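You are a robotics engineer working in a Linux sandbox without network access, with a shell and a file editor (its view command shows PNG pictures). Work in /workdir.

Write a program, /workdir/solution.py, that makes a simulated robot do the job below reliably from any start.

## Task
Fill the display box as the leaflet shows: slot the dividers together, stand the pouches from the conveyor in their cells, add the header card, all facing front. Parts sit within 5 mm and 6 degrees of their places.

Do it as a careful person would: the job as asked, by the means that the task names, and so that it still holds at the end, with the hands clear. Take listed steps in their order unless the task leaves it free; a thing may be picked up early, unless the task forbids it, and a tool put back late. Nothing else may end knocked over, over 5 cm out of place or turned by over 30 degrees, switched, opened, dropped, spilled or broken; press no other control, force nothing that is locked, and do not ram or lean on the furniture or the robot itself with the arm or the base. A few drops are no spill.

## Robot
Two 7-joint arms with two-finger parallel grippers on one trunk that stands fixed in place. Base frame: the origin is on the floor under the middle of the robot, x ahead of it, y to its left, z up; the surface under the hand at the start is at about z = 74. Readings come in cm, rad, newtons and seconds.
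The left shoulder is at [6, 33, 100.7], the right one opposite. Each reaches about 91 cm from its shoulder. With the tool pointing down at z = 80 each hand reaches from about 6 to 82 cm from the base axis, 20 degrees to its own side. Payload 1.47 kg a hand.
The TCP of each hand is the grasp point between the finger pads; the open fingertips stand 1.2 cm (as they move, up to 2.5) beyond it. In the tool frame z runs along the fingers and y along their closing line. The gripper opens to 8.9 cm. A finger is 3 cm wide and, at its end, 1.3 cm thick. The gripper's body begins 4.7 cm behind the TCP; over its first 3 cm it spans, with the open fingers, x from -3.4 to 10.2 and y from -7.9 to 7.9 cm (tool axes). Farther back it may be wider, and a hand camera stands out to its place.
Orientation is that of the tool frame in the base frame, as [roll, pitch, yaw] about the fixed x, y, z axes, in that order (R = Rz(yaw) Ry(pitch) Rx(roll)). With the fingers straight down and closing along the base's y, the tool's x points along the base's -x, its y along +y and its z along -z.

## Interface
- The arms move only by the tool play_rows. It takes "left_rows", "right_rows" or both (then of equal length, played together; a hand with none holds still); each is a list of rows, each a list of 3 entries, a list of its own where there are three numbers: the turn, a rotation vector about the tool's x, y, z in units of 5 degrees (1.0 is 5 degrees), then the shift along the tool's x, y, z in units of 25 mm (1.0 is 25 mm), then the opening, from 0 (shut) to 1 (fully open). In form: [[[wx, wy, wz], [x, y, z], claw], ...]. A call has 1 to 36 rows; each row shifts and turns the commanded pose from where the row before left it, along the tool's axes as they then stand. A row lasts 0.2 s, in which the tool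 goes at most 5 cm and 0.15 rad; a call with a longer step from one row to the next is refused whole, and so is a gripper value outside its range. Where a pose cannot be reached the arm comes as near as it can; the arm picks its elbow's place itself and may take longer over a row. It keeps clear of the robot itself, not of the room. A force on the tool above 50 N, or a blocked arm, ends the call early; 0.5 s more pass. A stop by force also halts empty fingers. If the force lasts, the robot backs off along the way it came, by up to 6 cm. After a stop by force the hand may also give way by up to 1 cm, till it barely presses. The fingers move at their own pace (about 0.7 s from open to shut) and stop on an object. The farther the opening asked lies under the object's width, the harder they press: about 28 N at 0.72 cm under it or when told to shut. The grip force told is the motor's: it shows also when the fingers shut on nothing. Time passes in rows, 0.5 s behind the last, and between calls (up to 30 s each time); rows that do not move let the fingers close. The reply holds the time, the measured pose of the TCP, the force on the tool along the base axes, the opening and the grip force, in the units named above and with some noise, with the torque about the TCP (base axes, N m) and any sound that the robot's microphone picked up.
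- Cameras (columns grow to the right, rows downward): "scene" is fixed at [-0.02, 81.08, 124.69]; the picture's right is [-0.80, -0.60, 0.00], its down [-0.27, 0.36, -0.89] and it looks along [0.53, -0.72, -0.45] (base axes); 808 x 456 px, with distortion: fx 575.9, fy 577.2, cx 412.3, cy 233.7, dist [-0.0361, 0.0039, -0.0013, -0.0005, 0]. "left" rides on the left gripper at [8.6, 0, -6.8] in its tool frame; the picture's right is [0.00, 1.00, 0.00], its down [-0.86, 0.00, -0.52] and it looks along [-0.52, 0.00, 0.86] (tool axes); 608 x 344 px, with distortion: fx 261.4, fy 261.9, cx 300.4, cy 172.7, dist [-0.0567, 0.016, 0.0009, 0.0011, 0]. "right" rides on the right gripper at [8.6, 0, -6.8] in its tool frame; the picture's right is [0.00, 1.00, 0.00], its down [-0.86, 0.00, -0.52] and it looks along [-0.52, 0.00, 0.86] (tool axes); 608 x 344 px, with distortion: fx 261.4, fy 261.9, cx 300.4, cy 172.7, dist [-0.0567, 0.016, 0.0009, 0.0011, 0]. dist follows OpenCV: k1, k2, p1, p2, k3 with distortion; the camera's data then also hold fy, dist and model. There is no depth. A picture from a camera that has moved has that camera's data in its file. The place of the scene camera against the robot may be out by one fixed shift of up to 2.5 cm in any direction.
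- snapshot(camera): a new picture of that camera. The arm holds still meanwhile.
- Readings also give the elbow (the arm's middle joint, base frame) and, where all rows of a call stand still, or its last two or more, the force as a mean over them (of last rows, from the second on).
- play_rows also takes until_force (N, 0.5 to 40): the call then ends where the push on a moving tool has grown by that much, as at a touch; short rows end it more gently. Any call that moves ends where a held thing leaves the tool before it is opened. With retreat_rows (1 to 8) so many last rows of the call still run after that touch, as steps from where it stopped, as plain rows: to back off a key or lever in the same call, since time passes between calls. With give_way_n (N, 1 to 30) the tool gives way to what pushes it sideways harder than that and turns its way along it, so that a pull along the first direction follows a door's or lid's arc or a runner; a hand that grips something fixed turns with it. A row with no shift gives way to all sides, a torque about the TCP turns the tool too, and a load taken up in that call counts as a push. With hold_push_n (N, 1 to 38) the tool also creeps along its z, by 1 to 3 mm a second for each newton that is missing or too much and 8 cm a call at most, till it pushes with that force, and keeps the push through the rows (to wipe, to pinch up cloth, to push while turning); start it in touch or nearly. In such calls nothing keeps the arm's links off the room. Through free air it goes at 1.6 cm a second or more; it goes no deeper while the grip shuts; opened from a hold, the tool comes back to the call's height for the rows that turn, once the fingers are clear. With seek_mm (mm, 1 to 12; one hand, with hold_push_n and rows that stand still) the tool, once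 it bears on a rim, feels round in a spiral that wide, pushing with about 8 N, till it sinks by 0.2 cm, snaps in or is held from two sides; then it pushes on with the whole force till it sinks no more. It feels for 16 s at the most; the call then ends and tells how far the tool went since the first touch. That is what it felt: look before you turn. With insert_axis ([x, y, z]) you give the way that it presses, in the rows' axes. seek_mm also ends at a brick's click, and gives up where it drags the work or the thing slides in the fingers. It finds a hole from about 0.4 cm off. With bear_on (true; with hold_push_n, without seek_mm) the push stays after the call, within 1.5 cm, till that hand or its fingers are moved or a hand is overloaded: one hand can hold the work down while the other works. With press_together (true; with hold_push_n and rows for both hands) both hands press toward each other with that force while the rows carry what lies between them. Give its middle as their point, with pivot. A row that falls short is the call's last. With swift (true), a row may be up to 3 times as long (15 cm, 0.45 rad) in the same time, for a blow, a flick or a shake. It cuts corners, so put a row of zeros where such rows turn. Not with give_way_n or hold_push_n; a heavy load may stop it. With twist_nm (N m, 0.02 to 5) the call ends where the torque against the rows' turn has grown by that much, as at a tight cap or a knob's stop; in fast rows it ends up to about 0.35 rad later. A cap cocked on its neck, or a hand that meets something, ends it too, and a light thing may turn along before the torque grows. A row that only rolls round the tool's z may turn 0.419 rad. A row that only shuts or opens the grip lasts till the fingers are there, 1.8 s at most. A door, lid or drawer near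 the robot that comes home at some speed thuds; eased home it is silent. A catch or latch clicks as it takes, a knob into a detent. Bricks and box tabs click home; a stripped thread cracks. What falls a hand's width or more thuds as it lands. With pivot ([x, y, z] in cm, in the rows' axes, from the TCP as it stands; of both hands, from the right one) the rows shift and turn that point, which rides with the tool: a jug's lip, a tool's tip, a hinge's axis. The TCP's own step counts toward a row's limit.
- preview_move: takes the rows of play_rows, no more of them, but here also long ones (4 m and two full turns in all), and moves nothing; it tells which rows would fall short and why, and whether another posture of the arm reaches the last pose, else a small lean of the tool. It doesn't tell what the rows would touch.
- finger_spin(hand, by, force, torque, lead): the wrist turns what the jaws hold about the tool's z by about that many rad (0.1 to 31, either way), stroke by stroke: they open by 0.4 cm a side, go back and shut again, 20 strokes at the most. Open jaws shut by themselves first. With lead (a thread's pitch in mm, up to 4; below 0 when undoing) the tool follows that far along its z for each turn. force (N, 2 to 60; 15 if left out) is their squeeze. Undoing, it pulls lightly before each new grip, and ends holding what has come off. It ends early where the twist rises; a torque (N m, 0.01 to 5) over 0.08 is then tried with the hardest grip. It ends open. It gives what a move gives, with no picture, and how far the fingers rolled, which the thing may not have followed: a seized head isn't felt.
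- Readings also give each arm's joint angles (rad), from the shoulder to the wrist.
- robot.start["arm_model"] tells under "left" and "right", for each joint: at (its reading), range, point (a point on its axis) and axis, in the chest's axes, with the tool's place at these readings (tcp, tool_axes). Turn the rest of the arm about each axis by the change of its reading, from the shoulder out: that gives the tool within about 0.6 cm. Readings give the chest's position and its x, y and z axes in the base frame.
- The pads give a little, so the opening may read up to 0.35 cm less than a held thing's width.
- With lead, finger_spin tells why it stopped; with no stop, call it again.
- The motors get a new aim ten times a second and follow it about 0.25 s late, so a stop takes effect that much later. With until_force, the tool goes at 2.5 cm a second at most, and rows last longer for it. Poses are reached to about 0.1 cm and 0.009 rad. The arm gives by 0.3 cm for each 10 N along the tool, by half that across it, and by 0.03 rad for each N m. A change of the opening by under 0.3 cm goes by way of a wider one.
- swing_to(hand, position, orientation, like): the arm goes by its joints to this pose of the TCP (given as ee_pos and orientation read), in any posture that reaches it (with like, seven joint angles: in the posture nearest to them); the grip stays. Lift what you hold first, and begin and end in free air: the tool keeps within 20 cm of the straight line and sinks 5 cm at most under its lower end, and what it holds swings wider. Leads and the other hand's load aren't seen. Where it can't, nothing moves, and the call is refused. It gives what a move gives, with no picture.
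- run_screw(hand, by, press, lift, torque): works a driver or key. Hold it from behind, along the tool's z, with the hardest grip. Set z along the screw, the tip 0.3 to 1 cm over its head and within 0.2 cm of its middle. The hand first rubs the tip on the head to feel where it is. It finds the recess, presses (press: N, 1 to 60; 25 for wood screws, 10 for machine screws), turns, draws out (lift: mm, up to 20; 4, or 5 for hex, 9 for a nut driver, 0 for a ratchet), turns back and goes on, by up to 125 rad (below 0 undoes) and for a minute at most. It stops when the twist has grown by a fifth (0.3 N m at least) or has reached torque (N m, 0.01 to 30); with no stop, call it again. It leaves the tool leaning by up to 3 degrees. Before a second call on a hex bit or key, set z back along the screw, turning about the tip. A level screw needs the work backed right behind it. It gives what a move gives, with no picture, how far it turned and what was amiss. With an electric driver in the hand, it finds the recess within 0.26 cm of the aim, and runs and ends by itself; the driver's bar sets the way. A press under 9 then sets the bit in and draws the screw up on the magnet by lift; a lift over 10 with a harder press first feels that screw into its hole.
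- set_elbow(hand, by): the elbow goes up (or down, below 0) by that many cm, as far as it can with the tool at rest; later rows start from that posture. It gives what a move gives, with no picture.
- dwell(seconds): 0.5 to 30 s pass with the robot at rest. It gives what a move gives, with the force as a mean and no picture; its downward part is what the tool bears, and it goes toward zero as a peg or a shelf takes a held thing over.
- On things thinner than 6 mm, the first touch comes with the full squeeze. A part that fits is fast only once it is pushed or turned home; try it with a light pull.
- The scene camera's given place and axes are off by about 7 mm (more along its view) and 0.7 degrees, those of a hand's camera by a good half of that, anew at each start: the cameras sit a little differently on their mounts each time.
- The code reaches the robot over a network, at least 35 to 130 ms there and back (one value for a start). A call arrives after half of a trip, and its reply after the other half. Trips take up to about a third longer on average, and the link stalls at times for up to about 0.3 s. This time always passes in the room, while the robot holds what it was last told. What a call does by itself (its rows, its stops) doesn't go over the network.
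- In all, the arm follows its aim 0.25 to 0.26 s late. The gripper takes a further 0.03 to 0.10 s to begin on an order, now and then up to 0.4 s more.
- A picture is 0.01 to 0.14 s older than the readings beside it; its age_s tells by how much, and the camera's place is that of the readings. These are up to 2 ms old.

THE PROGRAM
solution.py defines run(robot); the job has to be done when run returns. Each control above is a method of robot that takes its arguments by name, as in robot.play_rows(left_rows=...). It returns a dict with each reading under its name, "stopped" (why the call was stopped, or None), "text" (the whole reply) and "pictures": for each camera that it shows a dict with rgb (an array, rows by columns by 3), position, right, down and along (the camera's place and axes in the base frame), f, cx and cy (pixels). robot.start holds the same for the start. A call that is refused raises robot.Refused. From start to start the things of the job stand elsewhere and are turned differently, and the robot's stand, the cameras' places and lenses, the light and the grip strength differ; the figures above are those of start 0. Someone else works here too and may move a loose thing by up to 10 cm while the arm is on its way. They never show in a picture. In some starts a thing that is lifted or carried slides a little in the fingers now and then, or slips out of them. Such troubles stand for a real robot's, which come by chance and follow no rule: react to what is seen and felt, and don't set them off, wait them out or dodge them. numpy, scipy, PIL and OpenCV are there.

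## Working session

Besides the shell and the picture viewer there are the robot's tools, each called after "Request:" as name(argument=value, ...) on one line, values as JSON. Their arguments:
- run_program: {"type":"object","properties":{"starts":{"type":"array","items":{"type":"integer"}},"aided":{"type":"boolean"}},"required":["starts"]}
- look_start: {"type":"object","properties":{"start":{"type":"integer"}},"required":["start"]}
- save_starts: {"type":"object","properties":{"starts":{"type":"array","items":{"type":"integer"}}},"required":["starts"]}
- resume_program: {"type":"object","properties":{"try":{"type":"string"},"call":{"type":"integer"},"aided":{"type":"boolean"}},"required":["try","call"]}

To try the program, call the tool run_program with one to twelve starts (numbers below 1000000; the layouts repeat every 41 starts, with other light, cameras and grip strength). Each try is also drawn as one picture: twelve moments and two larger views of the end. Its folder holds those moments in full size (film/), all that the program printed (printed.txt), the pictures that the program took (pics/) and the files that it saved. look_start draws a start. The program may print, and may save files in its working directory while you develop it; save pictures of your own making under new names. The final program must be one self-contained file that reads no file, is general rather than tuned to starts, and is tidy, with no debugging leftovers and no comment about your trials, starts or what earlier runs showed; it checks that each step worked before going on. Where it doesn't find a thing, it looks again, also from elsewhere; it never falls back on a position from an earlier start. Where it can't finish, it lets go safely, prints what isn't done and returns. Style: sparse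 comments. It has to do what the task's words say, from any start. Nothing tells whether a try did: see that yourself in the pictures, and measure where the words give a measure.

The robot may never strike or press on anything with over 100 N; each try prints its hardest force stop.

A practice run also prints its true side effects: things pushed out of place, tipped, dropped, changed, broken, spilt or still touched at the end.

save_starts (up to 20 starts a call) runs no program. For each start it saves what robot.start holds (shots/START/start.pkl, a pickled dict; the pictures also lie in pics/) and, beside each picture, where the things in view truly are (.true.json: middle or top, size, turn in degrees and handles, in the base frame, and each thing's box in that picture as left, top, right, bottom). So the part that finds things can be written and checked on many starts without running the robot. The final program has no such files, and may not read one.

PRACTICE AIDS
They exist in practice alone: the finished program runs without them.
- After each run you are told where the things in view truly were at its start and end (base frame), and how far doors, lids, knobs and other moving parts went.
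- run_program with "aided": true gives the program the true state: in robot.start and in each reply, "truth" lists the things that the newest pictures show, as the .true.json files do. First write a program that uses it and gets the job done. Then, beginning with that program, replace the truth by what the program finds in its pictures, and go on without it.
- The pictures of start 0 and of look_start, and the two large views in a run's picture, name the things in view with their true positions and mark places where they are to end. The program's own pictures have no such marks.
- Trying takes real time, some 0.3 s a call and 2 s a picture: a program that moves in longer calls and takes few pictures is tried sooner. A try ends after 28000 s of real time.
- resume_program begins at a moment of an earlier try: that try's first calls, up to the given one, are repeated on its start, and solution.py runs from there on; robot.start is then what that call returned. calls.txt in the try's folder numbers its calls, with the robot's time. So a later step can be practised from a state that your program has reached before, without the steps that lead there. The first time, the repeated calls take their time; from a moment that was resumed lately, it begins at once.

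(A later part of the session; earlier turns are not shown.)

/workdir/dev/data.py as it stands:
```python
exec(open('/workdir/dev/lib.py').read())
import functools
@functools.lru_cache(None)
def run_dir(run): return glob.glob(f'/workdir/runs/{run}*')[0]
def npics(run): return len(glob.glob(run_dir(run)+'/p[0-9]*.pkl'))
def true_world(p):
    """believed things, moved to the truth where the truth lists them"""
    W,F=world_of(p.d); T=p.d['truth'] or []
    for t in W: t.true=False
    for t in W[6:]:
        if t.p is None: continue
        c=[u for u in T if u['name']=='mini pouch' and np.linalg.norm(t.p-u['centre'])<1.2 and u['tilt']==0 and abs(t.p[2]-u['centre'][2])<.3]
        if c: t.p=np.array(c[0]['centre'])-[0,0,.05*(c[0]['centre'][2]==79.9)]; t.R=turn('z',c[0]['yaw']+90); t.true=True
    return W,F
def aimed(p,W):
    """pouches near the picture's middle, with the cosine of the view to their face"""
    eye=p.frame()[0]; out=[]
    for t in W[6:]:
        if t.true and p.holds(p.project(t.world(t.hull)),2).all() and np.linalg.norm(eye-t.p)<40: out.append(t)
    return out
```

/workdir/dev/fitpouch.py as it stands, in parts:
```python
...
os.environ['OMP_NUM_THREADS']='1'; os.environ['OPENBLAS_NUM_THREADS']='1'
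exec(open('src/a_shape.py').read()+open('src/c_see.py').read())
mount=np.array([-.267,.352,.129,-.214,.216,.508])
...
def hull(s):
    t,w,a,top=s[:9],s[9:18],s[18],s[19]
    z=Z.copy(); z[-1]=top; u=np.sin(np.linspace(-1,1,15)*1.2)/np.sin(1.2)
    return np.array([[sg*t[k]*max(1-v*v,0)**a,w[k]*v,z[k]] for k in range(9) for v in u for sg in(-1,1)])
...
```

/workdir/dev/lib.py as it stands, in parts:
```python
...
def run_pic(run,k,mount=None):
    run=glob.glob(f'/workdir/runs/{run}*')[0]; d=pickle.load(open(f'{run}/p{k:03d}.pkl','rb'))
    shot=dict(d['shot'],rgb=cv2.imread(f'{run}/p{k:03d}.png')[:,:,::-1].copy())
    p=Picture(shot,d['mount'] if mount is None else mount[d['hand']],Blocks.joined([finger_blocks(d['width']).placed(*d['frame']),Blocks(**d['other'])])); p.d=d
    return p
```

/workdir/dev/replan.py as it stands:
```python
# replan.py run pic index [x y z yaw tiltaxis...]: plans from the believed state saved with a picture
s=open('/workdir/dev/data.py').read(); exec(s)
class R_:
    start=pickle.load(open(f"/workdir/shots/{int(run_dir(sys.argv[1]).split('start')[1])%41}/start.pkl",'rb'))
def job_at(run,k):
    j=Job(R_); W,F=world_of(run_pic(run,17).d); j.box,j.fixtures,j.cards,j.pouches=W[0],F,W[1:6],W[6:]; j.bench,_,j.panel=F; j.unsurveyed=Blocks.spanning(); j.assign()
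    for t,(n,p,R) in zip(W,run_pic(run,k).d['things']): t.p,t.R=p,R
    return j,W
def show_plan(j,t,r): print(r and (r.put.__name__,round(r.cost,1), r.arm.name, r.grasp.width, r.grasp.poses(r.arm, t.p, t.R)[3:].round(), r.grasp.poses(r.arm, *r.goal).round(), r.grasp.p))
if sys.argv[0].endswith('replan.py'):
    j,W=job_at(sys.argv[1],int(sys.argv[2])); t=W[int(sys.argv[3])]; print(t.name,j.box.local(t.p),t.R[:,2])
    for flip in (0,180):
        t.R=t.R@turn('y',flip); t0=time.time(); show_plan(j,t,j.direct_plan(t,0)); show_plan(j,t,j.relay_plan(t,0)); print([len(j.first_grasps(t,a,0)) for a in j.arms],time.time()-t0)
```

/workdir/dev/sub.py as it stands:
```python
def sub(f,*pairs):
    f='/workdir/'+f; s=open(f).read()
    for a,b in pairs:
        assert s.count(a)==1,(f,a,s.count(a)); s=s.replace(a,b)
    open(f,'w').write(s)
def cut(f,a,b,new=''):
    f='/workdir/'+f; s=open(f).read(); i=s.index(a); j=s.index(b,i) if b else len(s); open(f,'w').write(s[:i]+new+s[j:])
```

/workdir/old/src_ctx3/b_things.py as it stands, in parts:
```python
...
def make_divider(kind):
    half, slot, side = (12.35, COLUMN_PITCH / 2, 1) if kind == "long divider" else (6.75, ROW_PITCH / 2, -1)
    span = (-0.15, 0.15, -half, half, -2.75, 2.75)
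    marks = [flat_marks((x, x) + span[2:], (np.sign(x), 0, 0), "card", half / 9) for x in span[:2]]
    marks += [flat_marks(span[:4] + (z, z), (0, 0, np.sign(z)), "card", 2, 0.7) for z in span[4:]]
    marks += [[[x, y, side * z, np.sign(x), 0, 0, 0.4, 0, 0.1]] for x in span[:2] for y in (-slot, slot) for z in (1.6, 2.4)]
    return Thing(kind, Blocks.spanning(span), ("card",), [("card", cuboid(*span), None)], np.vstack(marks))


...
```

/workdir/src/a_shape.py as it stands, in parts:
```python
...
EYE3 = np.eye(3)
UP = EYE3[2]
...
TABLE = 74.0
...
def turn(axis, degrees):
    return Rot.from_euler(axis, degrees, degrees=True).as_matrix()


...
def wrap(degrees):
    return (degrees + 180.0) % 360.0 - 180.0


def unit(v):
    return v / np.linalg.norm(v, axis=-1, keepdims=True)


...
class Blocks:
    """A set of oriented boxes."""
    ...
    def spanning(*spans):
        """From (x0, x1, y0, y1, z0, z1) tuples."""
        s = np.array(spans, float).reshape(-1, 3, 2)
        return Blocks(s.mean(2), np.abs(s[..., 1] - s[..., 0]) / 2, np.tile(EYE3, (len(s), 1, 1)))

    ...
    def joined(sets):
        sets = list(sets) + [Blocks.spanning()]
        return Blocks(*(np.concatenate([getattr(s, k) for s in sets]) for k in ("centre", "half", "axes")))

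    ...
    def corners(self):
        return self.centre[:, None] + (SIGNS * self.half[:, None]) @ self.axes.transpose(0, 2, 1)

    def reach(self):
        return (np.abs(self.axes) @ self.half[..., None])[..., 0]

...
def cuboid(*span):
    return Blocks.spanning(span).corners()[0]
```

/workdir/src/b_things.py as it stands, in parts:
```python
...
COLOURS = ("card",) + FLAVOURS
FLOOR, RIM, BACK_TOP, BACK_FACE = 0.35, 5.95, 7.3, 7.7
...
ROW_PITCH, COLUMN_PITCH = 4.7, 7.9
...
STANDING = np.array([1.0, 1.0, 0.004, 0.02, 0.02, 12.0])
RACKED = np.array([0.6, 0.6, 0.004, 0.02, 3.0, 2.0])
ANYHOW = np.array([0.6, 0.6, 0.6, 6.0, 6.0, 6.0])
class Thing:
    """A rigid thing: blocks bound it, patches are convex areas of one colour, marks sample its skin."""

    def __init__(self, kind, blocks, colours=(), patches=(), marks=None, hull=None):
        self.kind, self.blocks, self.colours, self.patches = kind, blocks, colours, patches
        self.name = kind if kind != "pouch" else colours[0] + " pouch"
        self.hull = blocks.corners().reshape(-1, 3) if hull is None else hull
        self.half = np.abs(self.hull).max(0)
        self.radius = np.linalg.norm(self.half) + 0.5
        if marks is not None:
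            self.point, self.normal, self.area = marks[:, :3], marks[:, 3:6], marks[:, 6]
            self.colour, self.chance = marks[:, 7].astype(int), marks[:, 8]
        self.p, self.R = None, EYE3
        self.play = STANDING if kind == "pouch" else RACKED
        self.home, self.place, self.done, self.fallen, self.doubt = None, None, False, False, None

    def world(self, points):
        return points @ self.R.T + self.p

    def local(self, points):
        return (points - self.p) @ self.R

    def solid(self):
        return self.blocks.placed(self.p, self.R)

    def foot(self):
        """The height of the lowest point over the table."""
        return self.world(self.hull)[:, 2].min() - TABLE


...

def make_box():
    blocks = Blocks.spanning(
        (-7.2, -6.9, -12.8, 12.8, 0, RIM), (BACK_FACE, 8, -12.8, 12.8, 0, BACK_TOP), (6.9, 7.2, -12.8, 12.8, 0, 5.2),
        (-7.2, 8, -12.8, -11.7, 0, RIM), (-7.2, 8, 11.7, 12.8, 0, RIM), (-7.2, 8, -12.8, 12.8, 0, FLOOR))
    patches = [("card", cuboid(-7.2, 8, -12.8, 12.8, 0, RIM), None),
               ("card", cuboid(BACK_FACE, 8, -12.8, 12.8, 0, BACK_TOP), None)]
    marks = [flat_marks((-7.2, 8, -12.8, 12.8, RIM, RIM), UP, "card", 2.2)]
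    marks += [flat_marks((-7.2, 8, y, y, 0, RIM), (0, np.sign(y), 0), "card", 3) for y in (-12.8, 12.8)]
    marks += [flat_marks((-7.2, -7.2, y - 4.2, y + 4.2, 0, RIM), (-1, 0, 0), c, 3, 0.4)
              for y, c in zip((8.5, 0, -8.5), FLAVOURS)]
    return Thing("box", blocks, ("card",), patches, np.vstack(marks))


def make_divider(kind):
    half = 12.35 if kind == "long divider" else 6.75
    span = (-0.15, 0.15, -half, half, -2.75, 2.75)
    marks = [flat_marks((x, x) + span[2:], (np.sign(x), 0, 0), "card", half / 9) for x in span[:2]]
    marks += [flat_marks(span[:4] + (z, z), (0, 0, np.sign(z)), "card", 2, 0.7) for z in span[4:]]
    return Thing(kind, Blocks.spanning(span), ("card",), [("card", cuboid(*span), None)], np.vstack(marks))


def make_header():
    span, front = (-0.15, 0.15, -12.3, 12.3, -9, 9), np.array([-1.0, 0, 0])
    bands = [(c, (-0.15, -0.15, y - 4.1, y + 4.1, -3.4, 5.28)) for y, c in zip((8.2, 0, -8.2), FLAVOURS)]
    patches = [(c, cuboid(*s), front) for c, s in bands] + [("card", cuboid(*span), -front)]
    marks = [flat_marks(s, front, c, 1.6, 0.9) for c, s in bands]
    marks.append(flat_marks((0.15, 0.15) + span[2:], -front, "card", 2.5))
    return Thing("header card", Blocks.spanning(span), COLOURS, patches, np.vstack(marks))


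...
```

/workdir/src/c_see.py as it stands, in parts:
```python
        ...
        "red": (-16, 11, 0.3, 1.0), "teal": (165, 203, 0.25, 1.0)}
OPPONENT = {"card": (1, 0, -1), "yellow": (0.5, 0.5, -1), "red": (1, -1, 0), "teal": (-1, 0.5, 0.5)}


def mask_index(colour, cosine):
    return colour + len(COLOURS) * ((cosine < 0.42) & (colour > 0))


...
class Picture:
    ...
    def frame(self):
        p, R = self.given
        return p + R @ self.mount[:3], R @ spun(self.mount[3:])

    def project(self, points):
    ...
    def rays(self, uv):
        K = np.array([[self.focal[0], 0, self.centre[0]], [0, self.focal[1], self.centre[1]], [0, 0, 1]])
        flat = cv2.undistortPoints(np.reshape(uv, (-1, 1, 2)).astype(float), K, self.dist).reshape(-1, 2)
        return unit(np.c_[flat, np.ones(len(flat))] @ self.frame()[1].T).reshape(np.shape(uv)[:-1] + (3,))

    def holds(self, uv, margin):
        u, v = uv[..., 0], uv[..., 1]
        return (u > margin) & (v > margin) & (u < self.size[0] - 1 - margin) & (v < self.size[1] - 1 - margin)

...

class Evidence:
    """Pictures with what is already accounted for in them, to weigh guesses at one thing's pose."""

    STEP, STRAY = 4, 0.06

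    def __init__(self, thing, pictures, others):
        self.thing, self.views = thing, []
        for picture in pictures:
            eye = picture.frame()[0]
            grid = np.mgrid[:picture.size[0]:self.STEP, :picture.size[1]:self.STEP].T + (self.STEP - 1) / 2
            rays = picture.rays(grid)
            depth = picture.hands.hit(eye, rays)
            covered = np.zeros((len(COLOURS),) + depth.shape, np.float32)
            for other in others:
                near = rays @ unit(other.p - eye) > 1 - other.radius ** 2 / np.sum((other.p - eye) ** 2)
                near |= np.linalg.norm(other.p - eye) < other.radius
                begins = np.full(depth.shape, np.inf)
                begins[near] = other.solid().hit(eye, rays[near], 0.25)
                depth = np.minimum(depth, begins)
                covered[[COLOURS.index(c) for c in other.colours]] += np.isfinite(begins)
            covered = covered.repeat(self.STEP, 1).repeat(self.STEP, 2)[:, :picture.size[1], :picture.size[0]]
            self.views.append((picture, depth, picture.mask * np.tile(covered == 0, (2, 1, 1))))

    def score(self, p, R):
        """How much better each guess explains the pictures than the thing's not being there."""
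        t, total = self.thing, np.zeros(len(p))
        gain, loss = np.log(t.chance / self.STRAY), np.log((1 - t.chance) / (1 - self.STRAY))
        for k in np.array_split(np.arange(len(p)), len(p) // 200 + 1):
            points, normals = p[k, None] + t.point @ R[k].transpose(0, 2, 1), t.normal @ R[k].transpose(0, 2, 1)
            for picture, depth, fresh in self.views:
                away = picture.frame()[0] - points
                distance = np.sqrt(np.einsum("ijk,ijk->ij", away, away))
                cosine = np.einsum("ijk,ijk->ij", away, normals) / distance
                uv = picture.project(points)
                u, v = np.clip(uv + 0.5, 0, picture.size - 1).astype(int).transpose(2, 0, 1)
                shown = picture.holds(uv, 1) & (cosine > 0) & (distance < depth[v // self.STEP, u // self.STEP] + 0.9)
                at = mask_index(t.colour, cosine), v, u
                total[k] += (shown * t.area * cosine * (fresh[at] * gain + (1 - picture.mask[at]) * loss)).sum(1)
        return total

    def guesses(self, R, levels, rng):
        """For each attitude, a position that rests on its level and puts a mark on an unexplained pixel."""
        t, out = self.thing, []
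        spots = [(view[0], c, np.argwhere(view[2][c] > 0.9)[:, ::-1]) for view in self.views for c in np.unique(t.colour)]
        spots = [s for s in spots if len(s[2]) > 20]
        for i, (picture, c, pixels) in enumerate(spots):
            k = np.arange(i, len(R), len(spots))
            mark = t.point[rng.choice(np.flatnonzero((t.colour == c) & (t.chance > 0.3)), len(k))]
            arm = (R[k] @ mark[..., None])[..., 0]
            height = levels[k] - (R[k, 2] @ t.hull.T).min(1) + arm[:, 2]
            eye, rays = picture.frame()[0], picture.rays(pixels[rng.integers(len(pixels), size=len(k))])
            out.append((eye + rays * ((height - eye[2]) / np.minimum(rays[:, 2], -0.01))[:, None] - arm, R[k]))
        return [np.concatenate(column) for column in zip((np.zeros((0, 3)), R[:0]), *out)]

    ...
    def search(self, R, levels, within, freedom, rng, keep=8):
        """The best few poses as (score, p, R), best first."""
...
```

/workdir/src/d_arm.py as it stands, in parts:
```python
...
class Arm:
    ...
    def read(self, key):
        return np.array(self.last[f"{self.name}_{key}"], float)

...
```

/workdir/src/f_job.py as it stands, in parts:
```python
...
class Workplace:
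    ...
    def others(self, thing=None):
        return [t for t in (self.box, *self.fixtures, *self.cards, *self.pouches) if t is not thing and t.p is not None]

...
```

View /workdir/dev/v.png

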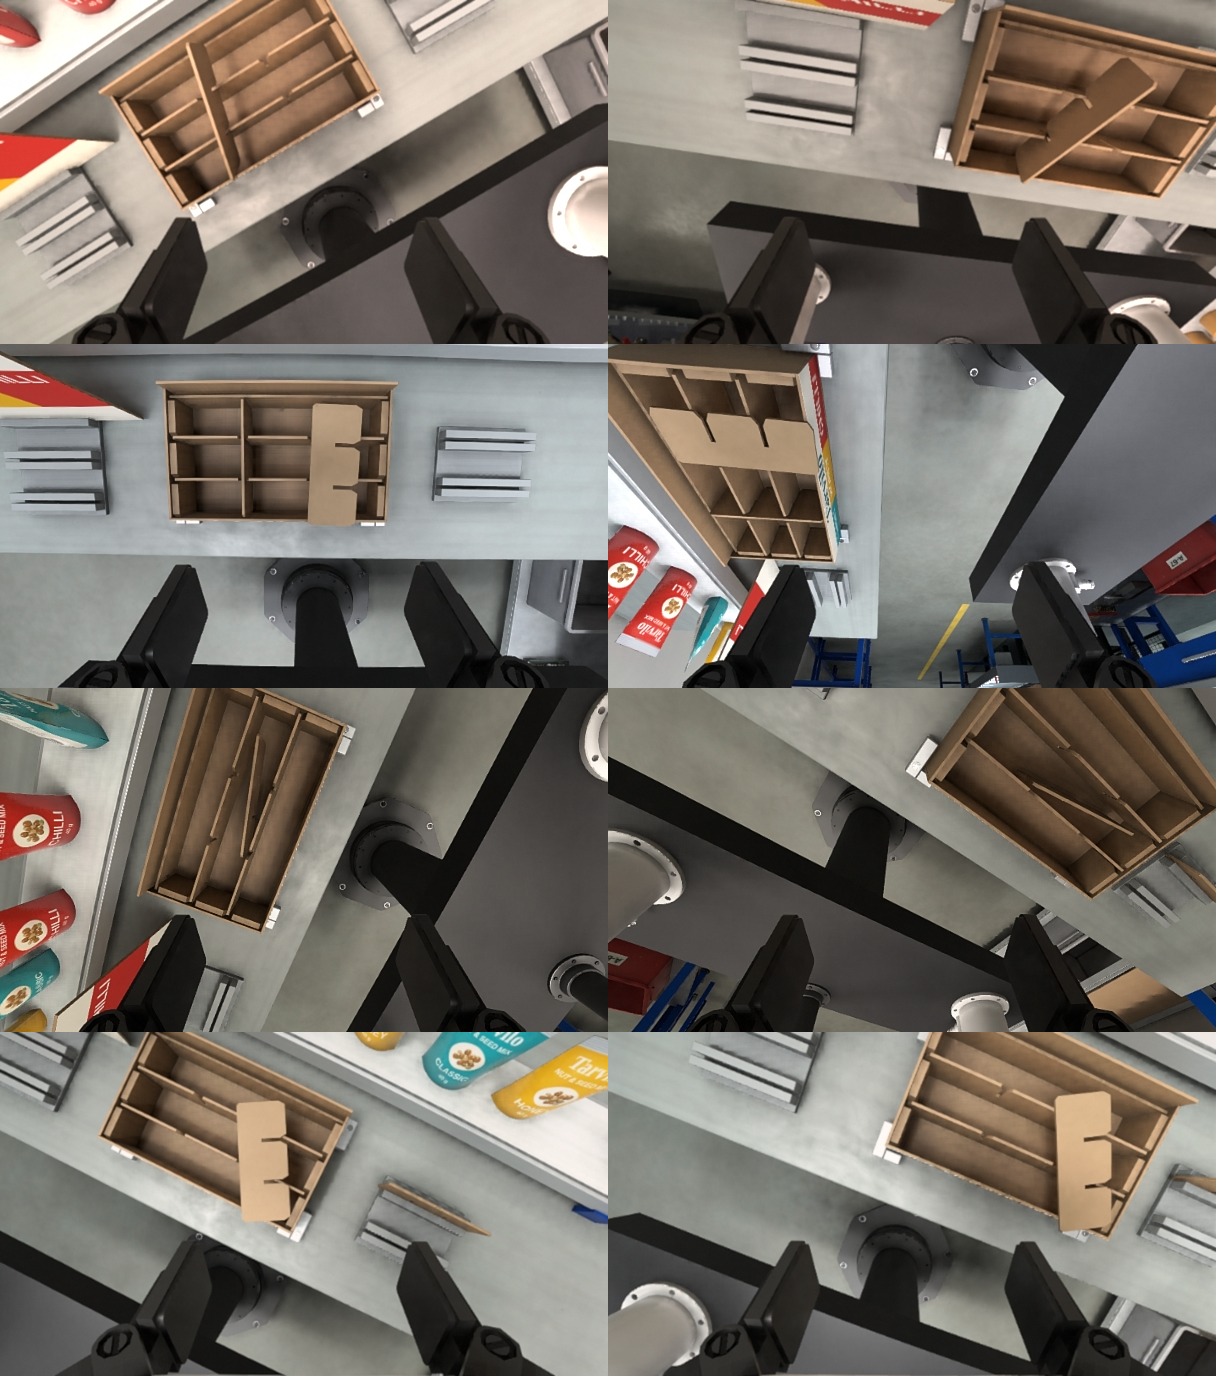

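```bash
cd /workdir; python3 - <<'P'
exec(open('/workdir/dev/sub.py').read())
sub('src/b_things.py',
('''    """A rigid thing: blocks bound it, patches are convex areas of one colour, marks sample its skin."""

    def __init__(self, kind, blocks, colours=(), patches=(), marks=None, hull=None):
        self.kind, self.blocks, self.colours, self.patches = kind, blocks, colours, patches
''','''    """A rigid thing: blocks bound it, patches are convex areas of one colour, marks sample its skin, rim a card's edges."""

    def __init__(self, kind, blocks, colours=(), patches=(), marks=None, hull=None, rim=None):
        self.kind, self.blocks, self.colours, self.patches, self.rim = kind, blocks, colours, patches, rim
'''),
('''def make_box():
    blocks = Blocks.spanning(
        (-7.2, -6.9, -12.8, 12.8, 0, RIM), (BACK_FACE, 8, -12.8, 12.8, 0, BACK_TOP), (6.9, 7.2, -12.8, 12.8, 0, 5.2),
        (-7.2, 8, -12.8, -11.7, 0, RIM), (-7.2, 8, 11.7, 12.8, 0, RIM), (-7.2, 8, -12.8, 12.8, 0, FLOOR))
''','''def rim_marks(*edges):
    """From (y0, z0, y1, z1) of edges that have the card on their left: rows of point, direction, outward normal, length."""
    rows = []
    for (y0, z0, y1, z1), x in itertools.product(edges, (-0.15, 0.15)):
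        a, b = np.array([x, y0, z0]), np.array([x, y1, z1])
        length = np.linalg.norm(b - a)
        n, along = int(length ** 0.8) + 2, (b - a) / length
        rows += [[*(a + (b - a) * (k + 0.5) / n), *along, 0, along[2], -along[1], length / n] for k in range(n)]
    return np.array(rows)


def make_box():
    guides = [(x0, x1, 11.7 * s, 12.5 * s, FLOOR, 5.5) for x0, x1 in ((-6.9, -2.7), (-2, 2), (2.7, 6.9)) for s in (-1, 1)]
    blocks = Blocks.spanning(
        (-7.2, -6.9, -12.8, 12.8, 0, RIM), (BACK_FACE, 8, -12.8, 12.8, 0, BACK_TOP), (6.9, 7.2, -12.8, 12.8, 0, 5.2),
        (-7.2, 8, -12.8, -12.5, 0, RIM), (-7.2, 8, 12.5, 12.8, 0, RIM), (-6.9, 6.9, -11.7, 11.7, 0, FLOOR), *guides)
'''),
('''    half = 12.35 if kind == "long divider" else 6.75
''','''    half, slot, side = (12.35, COLUMN_PITCH / 2, 1) if kind == "long divider" else (6.75, ROW_PITCH / 2, -1)
'''),
('''    return Thing(kind, Blocks.spanning(span), ("card",), [("card", cuboid(*span), None)], np.vstack(marks))
''','''    end, edges = half - 0.55, [(slot - 0.75, 2.75, 0.75 - slot, 2.75)]
    edges += [(-end, -2.75, end, -2.75), (half, -2.2, half, 2.2), (-half, 2.2, -half, -2.2)]
    edges += [(end, 2.75, slot + 0.75, 2.75), (-slot - 0.75, 2.75, -end, 2.75)]
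    edges += [edge for y in (-slot, slot) for edge in ((y + 0.25, 2.2, y + 0.25, 0), (y - 0.25, 0, y - 0.25, 2.2))]
    return Thing(kind, Blocks.spanning(span), ("card",), [("card", cuboid(*span), None)], np.vstack(marks),
                 rim=rim_marks(*side * np.array(edges)))
'''),
('''    return Thing("header card", Blocks.spanning(span), COLOURS, patches, np.vstack(marks))''',
 '''    rim = rim_marks((-12, -9, 12, -9), (12.3, -8.5, 12.3, 8.5), (12, 9, -12, 9), (-12.3, 8.5, -12.3, -8.5))
    return Thing("header card", Blocks.spanning(span), COLOURS, patches, np.vstack(marks), rim=rim)'''),
('''RACKED = np.array([0.6, 0.6, 0.004, 0.02, 3.0, 2.0])''','''RACKED = np.array([0.6, 0.6, 0.004, 0.02, 0.6, 2.0])
LEANING = np.array([0.6, 0.6, 0.004, 0.02, 3.0, 2.0])'''),
('''STANDING if kind == "pouch" else RACKED''','''{"pouch": STANDING, "header card": LEANING}.get(kind, RACKED)'''))
sub('src/a_shape.py',
('''    def reach(self):''','''    def edges(self):
        """The ends of all edges."""
        pairs = [(a, a + b) for a in range(8) for b in (1, 2, 4) if not a & b]
        return self.corners()[:, pairs].reshape(-1, 2, 3)

    def reach(self):'''))
sub('src/c_see.py',
('''class Evidence:''','''def slant_bin(direction):
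    return np.round(np.arctan2(direction[..., 1], direction[..., 0]) / np.pi * SLANTS).astype(int) % SLANTS


def creases(picture, depth, region, others):
    """Where card lies before card, only shading parts them. For each slant and pixel, the weight of an edge there.

    Edges of the other things count for nothing. Also gives the pixels on fresh edges, and these edges' directions.
    """
    shade = cv2.GaussianBlur(np.log(picture.image.sum(2) + 30), (0, 0), 0.8)
    gx, gy = (cv2.Sobel(shade, -1, *order, scale=1 / 8) for order in ((1, 0), (0, 1)))
    scale = cv2.dilate(np.hypot(gx, gy), np.ones((5, 5))) + 0.015
    a, b = Blocks.joined(t.solid() for t in others if "card" in t.colours).edges().transpose(1, 0, 2)
    points = a + np.linspace(0, 1, 200)[:, None, None] * (b - a)
    uv = picture.project(points)
    u, v = np.clip(uv + 0.5, 0, picture.size - 1).astype(int).transpose(2, 0, 1)
    farthest = cv2.dilate(depth.astype(np.float32), np.ones((3, 3)))[v // Evidence.STEP, u // Evidence.STEP]
    shown = picture.holds(uv, 0) & (np.linalg.norm(points - picture.frame()[0], axis=2) < farthest + 1)
    known = np.zeros((SLANTS,) + shade.shape, np.uint8)
    for k in (-1, 0, 1):
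        known[(slant_bin(np.gradient(uv, axis=0))[shown] + k) % SLANTS, v[shown], u[shown]] = 1
    weights = np.zeros(known.shape, np.float16)
    for k, angle in enumerate(np.arange(SLANTS) * np.pi / SLANTS):
        c, s = np.float32([np.cos(angle), np.sin(angle)])
        edge = np.maximum(np.abs(gy * c - gx * s) - 1.5 * np.maximum(np.abs(gx * c + gy * s) - 0.13 * np.hypot(gx, gy), 0), 0) / scale
        edge = np.where(cv2.dilate(known[k], np.ones((5, 5))), np.minimum(edge, 0.33), edge)
        weights[k] = region * (2.2 * edge + 1.8 * cv2.GaussianBlur(cv2.dilate(edge, np.ones((3, 3))), (0, 0), 2.5) - 1.3)
    fresh = weights.max(0) > 1
    xx, xy = (cv2.GaussianBlur(g, (0, 0), 2)[fresh] for g in (gy * gy - gx * gx, -2 * gx * gy))
    angle = np.arctan2(xy, xx) / 2
    return weights, np.argwhere(fresh)[:, ::-1], np.c_[np.cos(angle), np.sin(angle)]


class Evidence:'''),
('''        self.thing, self.views = thing, []
''','''        self.thing, self.views, self.creased = thing, [], []
'''),
('''            self.views.append((picture, depth, picture.mask * np.tile(covered == 0, (2, 1, 1))))
''','''            self.views.append((picture, depth, picture.mask * np.tile(covered == 0, (2, 1, 1))))
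            if thing.rim is not None and covered[0].any():
                self.creased.append((picture, depth, *creases(picture, depth, covered[0] > 0, others)))

    def glimpse(self, picture, depth, points):
        """For each point, the way to the camera, its pixel, and whether nothing hides it."""
        away = picture.frame()[0] - points
        distance, uv = np.sqrt(np.einsum("ijk,ijk->ij", away, away)), picture.project(points)
        u, v = np.clip(uv + 0.5, 0, picture.size - 1).astype(int).transpose(2, 0, 1)
        return away / distance[..., None], u, v, picture.holds(uv, 1) & (distance < depth[v // self.STEP, u // self.STEP] + 0.9)
'''),
('''                away = picture.frame()[0] - points
                distance = np.sqrt(np.einsum("ijk,ijk->ij", away, away))
                cosine = np.einsum("ijk,ijk->ij", away, normals) / distance
                uv = picture.project(points)
                u, v = np.clip(uv + 0.5, 0, picture.size - 1).astype(int).transpose(2, 0, 1)
                shown = picture.holds(uv, 1) & (cosine > 0) & (distance < depth[v // self.STEP, u // self.STEP] + 0.9)
                at = mask_index(t.colour, cosine), v, u
                total[k] += (shown * t.area * cosine * (fresh[at] * gain + (1 - picture.mask[at]) * loss)).sum(1)
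        return total
''','''                away, u, v, shown = self.glimpse(picture, depth, points)
                cosine = np.maximum(np.einsum("ijk,ijk->ij", away, normals), 0)
                at = mask_index(t.colour, cosine), v, u
                total[k] += (shown * t.area * cosine * (fresh[at] * gain + (1 - picture.mask[at]) * loss)).sum(1)
            for picture, depth, weights, _, _ in self.creased:
                points, along = p[k, None] + t.rim[:, :3] @ R[k].transpose(0, 2, 1), t.rim[:, 3:6] @ R[k].transpose(0, 2, 1)
                away, u, v, shown = self.glimpse(picture, depth, points)
                away = away @ R[k]
                facing = np.where(away[..., 0] * t.rim[:, 0] > 0, 1, np.clip((away * t.rim[:, 6:9]).sum(2), 0, 0.6))
                length = t.rim[:, 9] * np.sqrt(1.001 - (away * t.rim[:, 3:6]).sum(2) ** 2)
                slant = slant_bin(picture.project(points + 0.1 * along) - picture.project(points))
                total[k] += (shown * facing * length * weights[slant, v, u]).sum(1)
        return total

    def crease_guesses(self, rng, n=12000):
        """Poses that put one of the card's long edges on a fresh edge in a picture."""
        t, out = self.thing, []
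        views = [view for view in self.creased if len(view[3]) > 40]
        for picture, _, _, pixels, directions in views:
            k = rng.integers(len(pixels), size=n // len(views))
            eye, ray, next_ray = picture.frame()[0], picture.rays(pixels[k]), picture.rays(pixels[k] + directions[k])
            height, rise, roll = np.where(rng.random((3, len(k))) < 0.45, [[RIM], [0], [0]], [
                rng.uniform(0, RIM + 2 * t.half[2], len(k)), rng.normal(0, 0.3, len(k)), rng.uniform(0, 90, len(k))])
            plane = unit(np.cross(ray, next_ray))
            along = unit(np.cross(plane, UP))
            along = unit(along + rise[:, None] * np.cross(plane, along))
            side = unit(np.cross(along, UP))
            R = np.stack([side, along, np.cross(side, along)], 2) @ turn("y", roll + 90 * rng.integers(4, size=len(k)))
            anchor = np.c_[0 * k, rng.uniform(-1, 1, len(k)), rng.choice([-1, 1], len(k))] * t.half
            p = eye + ray * ((TABLE + height - eye[2]) / np.minimum(ray[:, 2], -0.01))[:, None] - (R @ anchor[..., None])[..., 0]
            above = p[:, 2] + (R[:, 2] @ t.hull.T).min(1) > TABLE - 0.5
            out.append((p[above], R[above]))
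        return out
'''),
('''        t, out = self.thing, []
        spots =''','''        t, out = self.thing, self.crease_guesses(rng)
        spots ='''),
('''def mask_index(''','''SLANTS = 12


def mask_index('''),
('''"teal": (-1, 0.5, 0.5)}


SLANTS''','''"teal": (-1, 0.5, 0.5)}
SLANTS'''))
P
cat > dev/t16.py <<'P'
import sys; sys.argv=['x','021_start29']
exec(open('/workdir/dev/replan.py').read())
def case(run,ks,idx):
    j,W=job_at(run,ks[0]); t=W[idx]; P=[run_pic(run,k) for k in ks]
    tr=[u for u in P[0].d['truth'] if t.kind.split()[0] in u['name'] and not any(o.p is not None and o is not t and np.linalg.norm(o.p-u['centre'])<.8 for o in W)]
    return j,W,t,P,tr
def desc(j,p,R): return f"{j.box.local(p).round(2)} y{wrap(np.degrees(np.arctan2(R[1,1],R[0,1]))-180):.0f} t{np.degrees(np.arccos(R[2,2])):.0f}"
def wire(P,t,p,R,scale=2):
    im=cv2.resize(np.clip(P.image[:,:,::-1],0,255).astype(np.uint8),None,fx=scale,fy=scale,interpolation=cv2.INTER_CUBIC)
    for u in P.project(p+t.rim[:,:3]@R.T): cv2.circle(im,tuple(((u+.5)*scale).astype(int).tolist()),1,(0,255,0),-1)
    return im
if __name__=='__main__':
  ims=[]
  for run,ks in (('021_start27',(28,29)),('021_start28',(43,44)),('021_start29',(35,36)),('021_start31',(34,35))):
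    d=run_pic(run,ks[0]).d; idx=[i for i,x in enumerate(d['things']) if x[1] is None][0]
    j,W,t,P,tr=case(run,ks,idx); t0=time.time()
    r=j.search(t,P,(None,EYE3)); print(run,[(j.box.local(np.array(u['centre'])).round(1),u['yaw'],u['tilt']) for u in tr],'%.1fs'%(time.time()-t0))
    for s,p,R in r[:4]: print('   %.0f'%s,desc(j,p,R))
    E=Evidence(t,P,j.others(t)); w=E.creased[0][2].max(0).astype(np.float32)
    ims.append(np.hstack([wire(P[0],t,*r[0][1:],1),cv2.cvtColor(np.clip(100+60*w,0,255).astype(np.uint8),cv2.COLOR_GRAY2BGR)]))
  cv2.imwrite('dev/v.png',np.vstack(ims))
P
python3 dev/t16.py
```

```text
021_start27 [(array([-0.5,  3.2,  7. ]), -19.0, 19)] 4.0s
   35 [7.71 5.81 3.56] y-90 t10
   35 [0.45 3.9  3.51] y167 t2
   31 [7.6  3.   2.75] y-89 t1
   30 [ 7.93 -0.27  2.68] y-90 t6Traceback (most recent call last):
  File "/workdir/dev/t16.py", line 16, in <module>
    j,W,t,P,tr=case(run,ks,idx); t0=time.time()
               ~~~~^^^^^^^^^^^^
  File "/workdir/dev/t16.py", line 4, in case
    j,W=job_at(run,ks[0]); t=W[idx]; P=[run_pic(run,k) for k in ks]
        ~~~~~~^^^^^^^^^^^
  File "<string>", line 6, in job_at
  File "<string>", line 1333, in assign
  File "<string>", line 1333, in <lambda>
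  File "<string>", line 1325, in across
  File "<string>", line 162, in local
TypeError: unsupported operand type(s) for -: 'NoneType' and 'float'
```

View /workdir/dev/v.png

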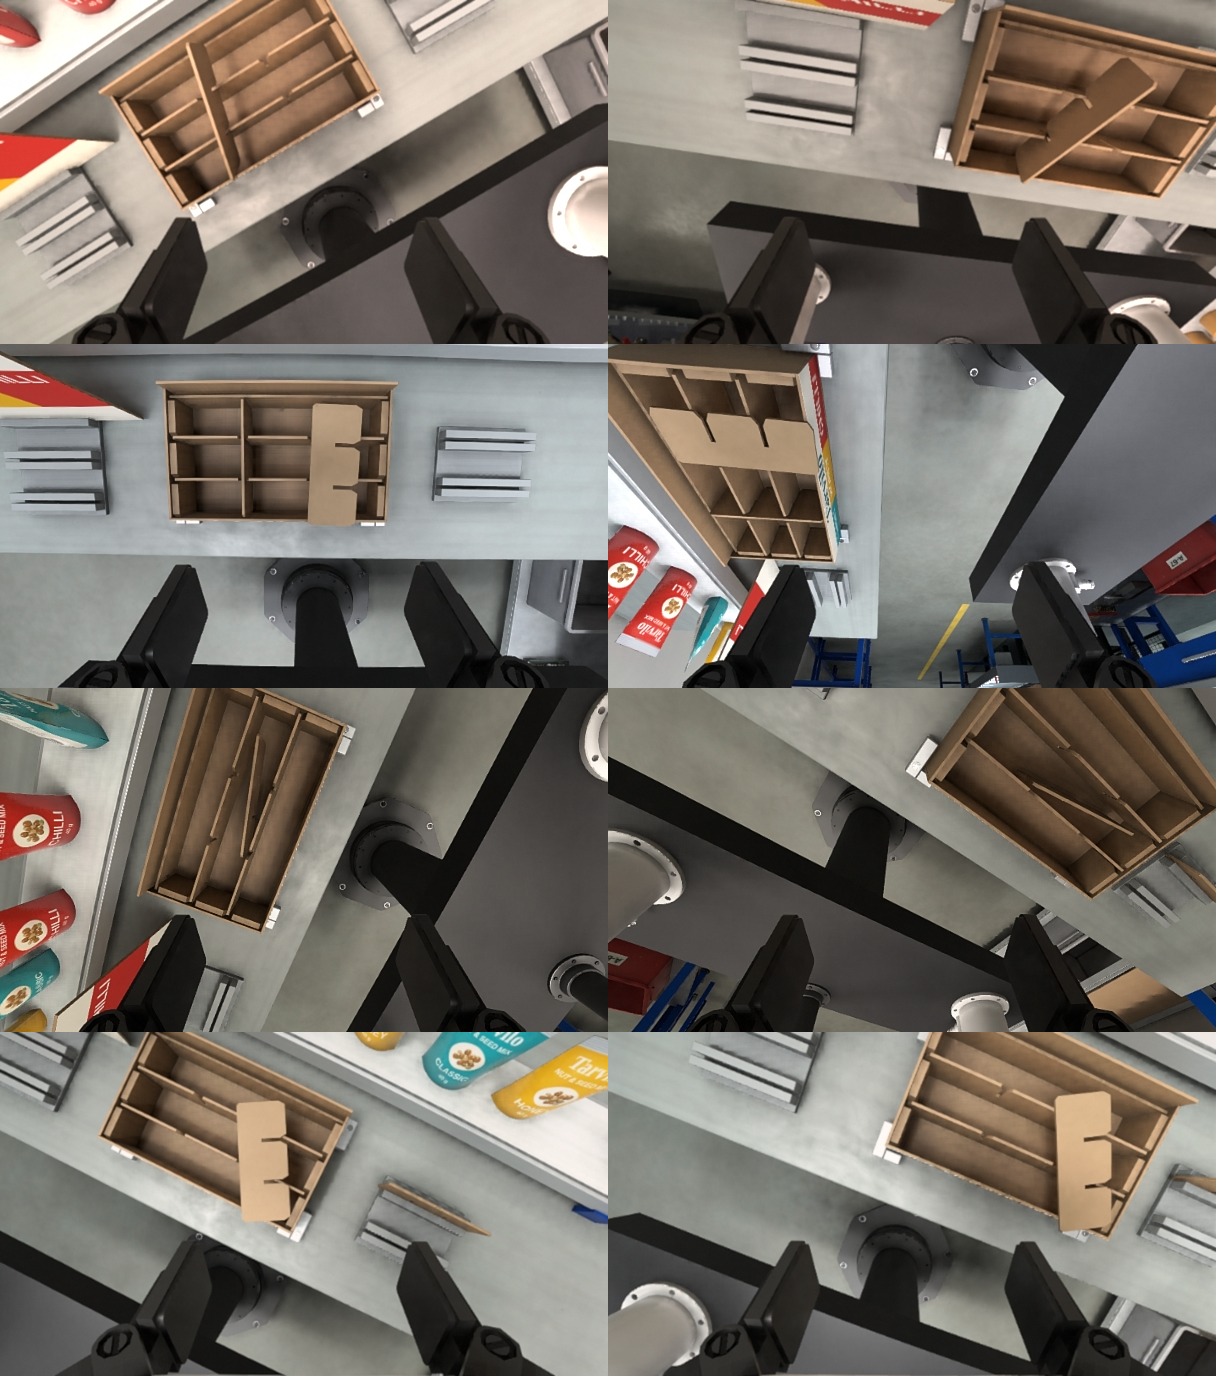

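```bash
cd /workdir; sed -i 's/W,F=world_of(run_pic(run,17).d);/W,F=world_of(next(d for d in (pickle.load(open(f"{run_dir(run)}\/p{n:03d}.pkl","rb")) for n in range(17,40)) if all(x[1] is not None for x in d["things"])));/' dev/replan.py; python3 dev/t16.py
```

```text
021_start27 [(array([-0.5,  3.2,  7. ]), -19.0, 19)] 5.5s
   35 [7.71 5.81 3.56] y-90 t10
   35 [0.45 3.9  3.51] y167 t2
   31 [7.6  3.   2.75] y-89 t1
   30 [ 7.93 -0.27  2.68] y-90 t6
021_start28 [(array([-0.7, -6.6,  6.1]), 178.0, 90)] 6.4s
   91 [-0.89 -6.55  6.  ] y178 t90
   39 [ 7.72 -3.82  2.62] y-89 t1
   35 [-0.4  -2.07  4.25] y-2 t39
   32 [7.59 5.55 2.91] y-89 t2
021_start29 [(array([-0.3, -2.1,  3.1]), -78.0, 0)] 6.4s
   83 [-0.46 -2.31  3.08] y-79 t3
   83 [-5.16  0.23  3.14] y-89 t177
   81 [-5.13  0.8   3.75] y-90 t9
   79 [-5.11 -1.21  3.66] y-90 t11
021_start31 [(array([-1.1, -6.4,  6.1]), -151.0, 90)] 7.6s
   106 [-1.06 -6.27  5.94] y-151 t91
   100 [-1.08 -6.32  5.91] y29 t89
   54 [-5.39  2.33  2.75] y-90 t5
   50 [-5.78  2.5   2.89] y-91 t178
```

View /workdir/dev/v.png

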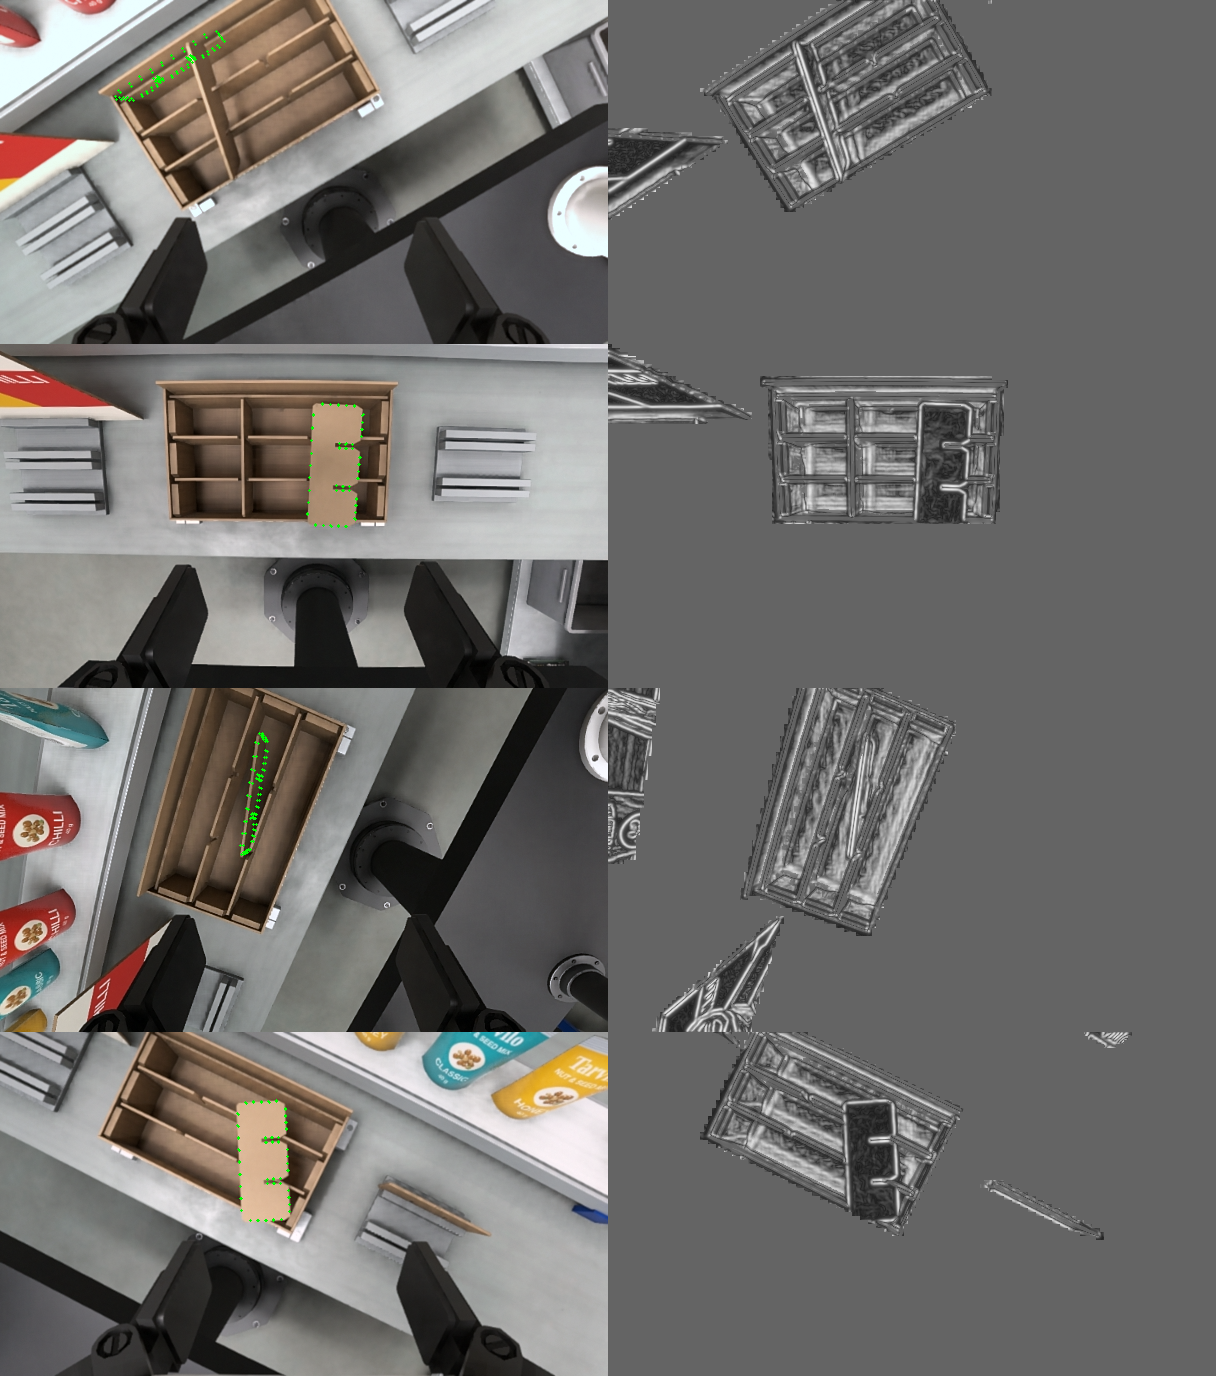

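```bash
cd /workdir; python3 - <<'P'
exec(open('/workdir/dev/sub.py').read())
sub('src/c_see.py',
('''    scale = cv2.dilate(np.hypot(gx, gy), np.ones((5, 5))) + 0.015
''','''    soft = np.hypot(*(cv2.GaussianBlur(g, (0, 0), 2.2) for g in (gx, gy)))
    sharp = np.maximum(np.hypot(gx, gy) - soft - 0.002, 0)
    sharp, slant = sharp / (cv2.dilate(sharp, np.ones((5, 5))) + 0.008), np.arctan2(gx, -gy)
'''),
('''    for k, angle in enumerate(np.arange(SLANTS) * np.pi / SLANTS):
        c, s = np.float32([np.cos(angle), np.sin(angle)])
        edge = np.maximum(np.abs(gy * c - gx * s) - 1.5 * np.maximum(np.abs(gx * c + gy * s) - 0.13 * np.hypot(gx, gy), 0), 0) / scale
''','''    for k in range(SLANTS):
        edge = sharp * np.clip(1.4 - 3 * np.abs(np.sin(slant - k * np.pi / SLANTS)), 0, 1)
'''),
('''np.minimum(edge, 0.33), edge)''','''np.minimum(edge, 0.25), edge)'''),
('''(0, 0), 2.5) - 1.3)''','''(0, 0), 2.5) - 0.9)'''))
P
python3 dev/t16.py
```

```text
021_start27 [(array([-0.5,  3.2,  7. ]), -19.0, 19)] 5.2s
   97 [-0.34  3.16  6.9 ] y-19 t20
   41 [-1.22 -1.5   4.33] y-40 t38
   34 [-0.62  4.44  5.55] y171 t160
   31 [1.23 3.7  3.62] y164 t6
021_start28 [(array([-0.7, -6.6,  6.1]), 178.0, 90)] 6.4s
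   99 [-0.81 -6.56  5.92] y178 t92
   96 [-0.69 -6.5   5.92] y-2 t90
   34 [ 4.53 26.81  7.23] y-95 t26
   31 [ 4.42 31.67  6.25] y-89 t166
021_start29 [(array([-0.3, -2.1,  3.1]), -78.0, 0)] 7.0s
   101 [-0.43 -2.63  3.05] y-79 t5
   85 [ 0.35 -6.45  2.94] y-78 t4
   78 [-0.23 -2.93  3.14] y-78 t178
   78 [-1.34  1.5   3.  ] y-78 t4
021_start31 [(array([-1.1, -6.4,  6.1]), -151.0, 90)] 7.0s
   99 [-1.05 -6.24  6.05] y-151 t92
   58 [-1.03 -6.27  5.95] y-151 t89
   57 [ 3.   -3.98  5.9 ] y-150 t90
   41 [6.37 2.66 8.66] y-91 t20
```

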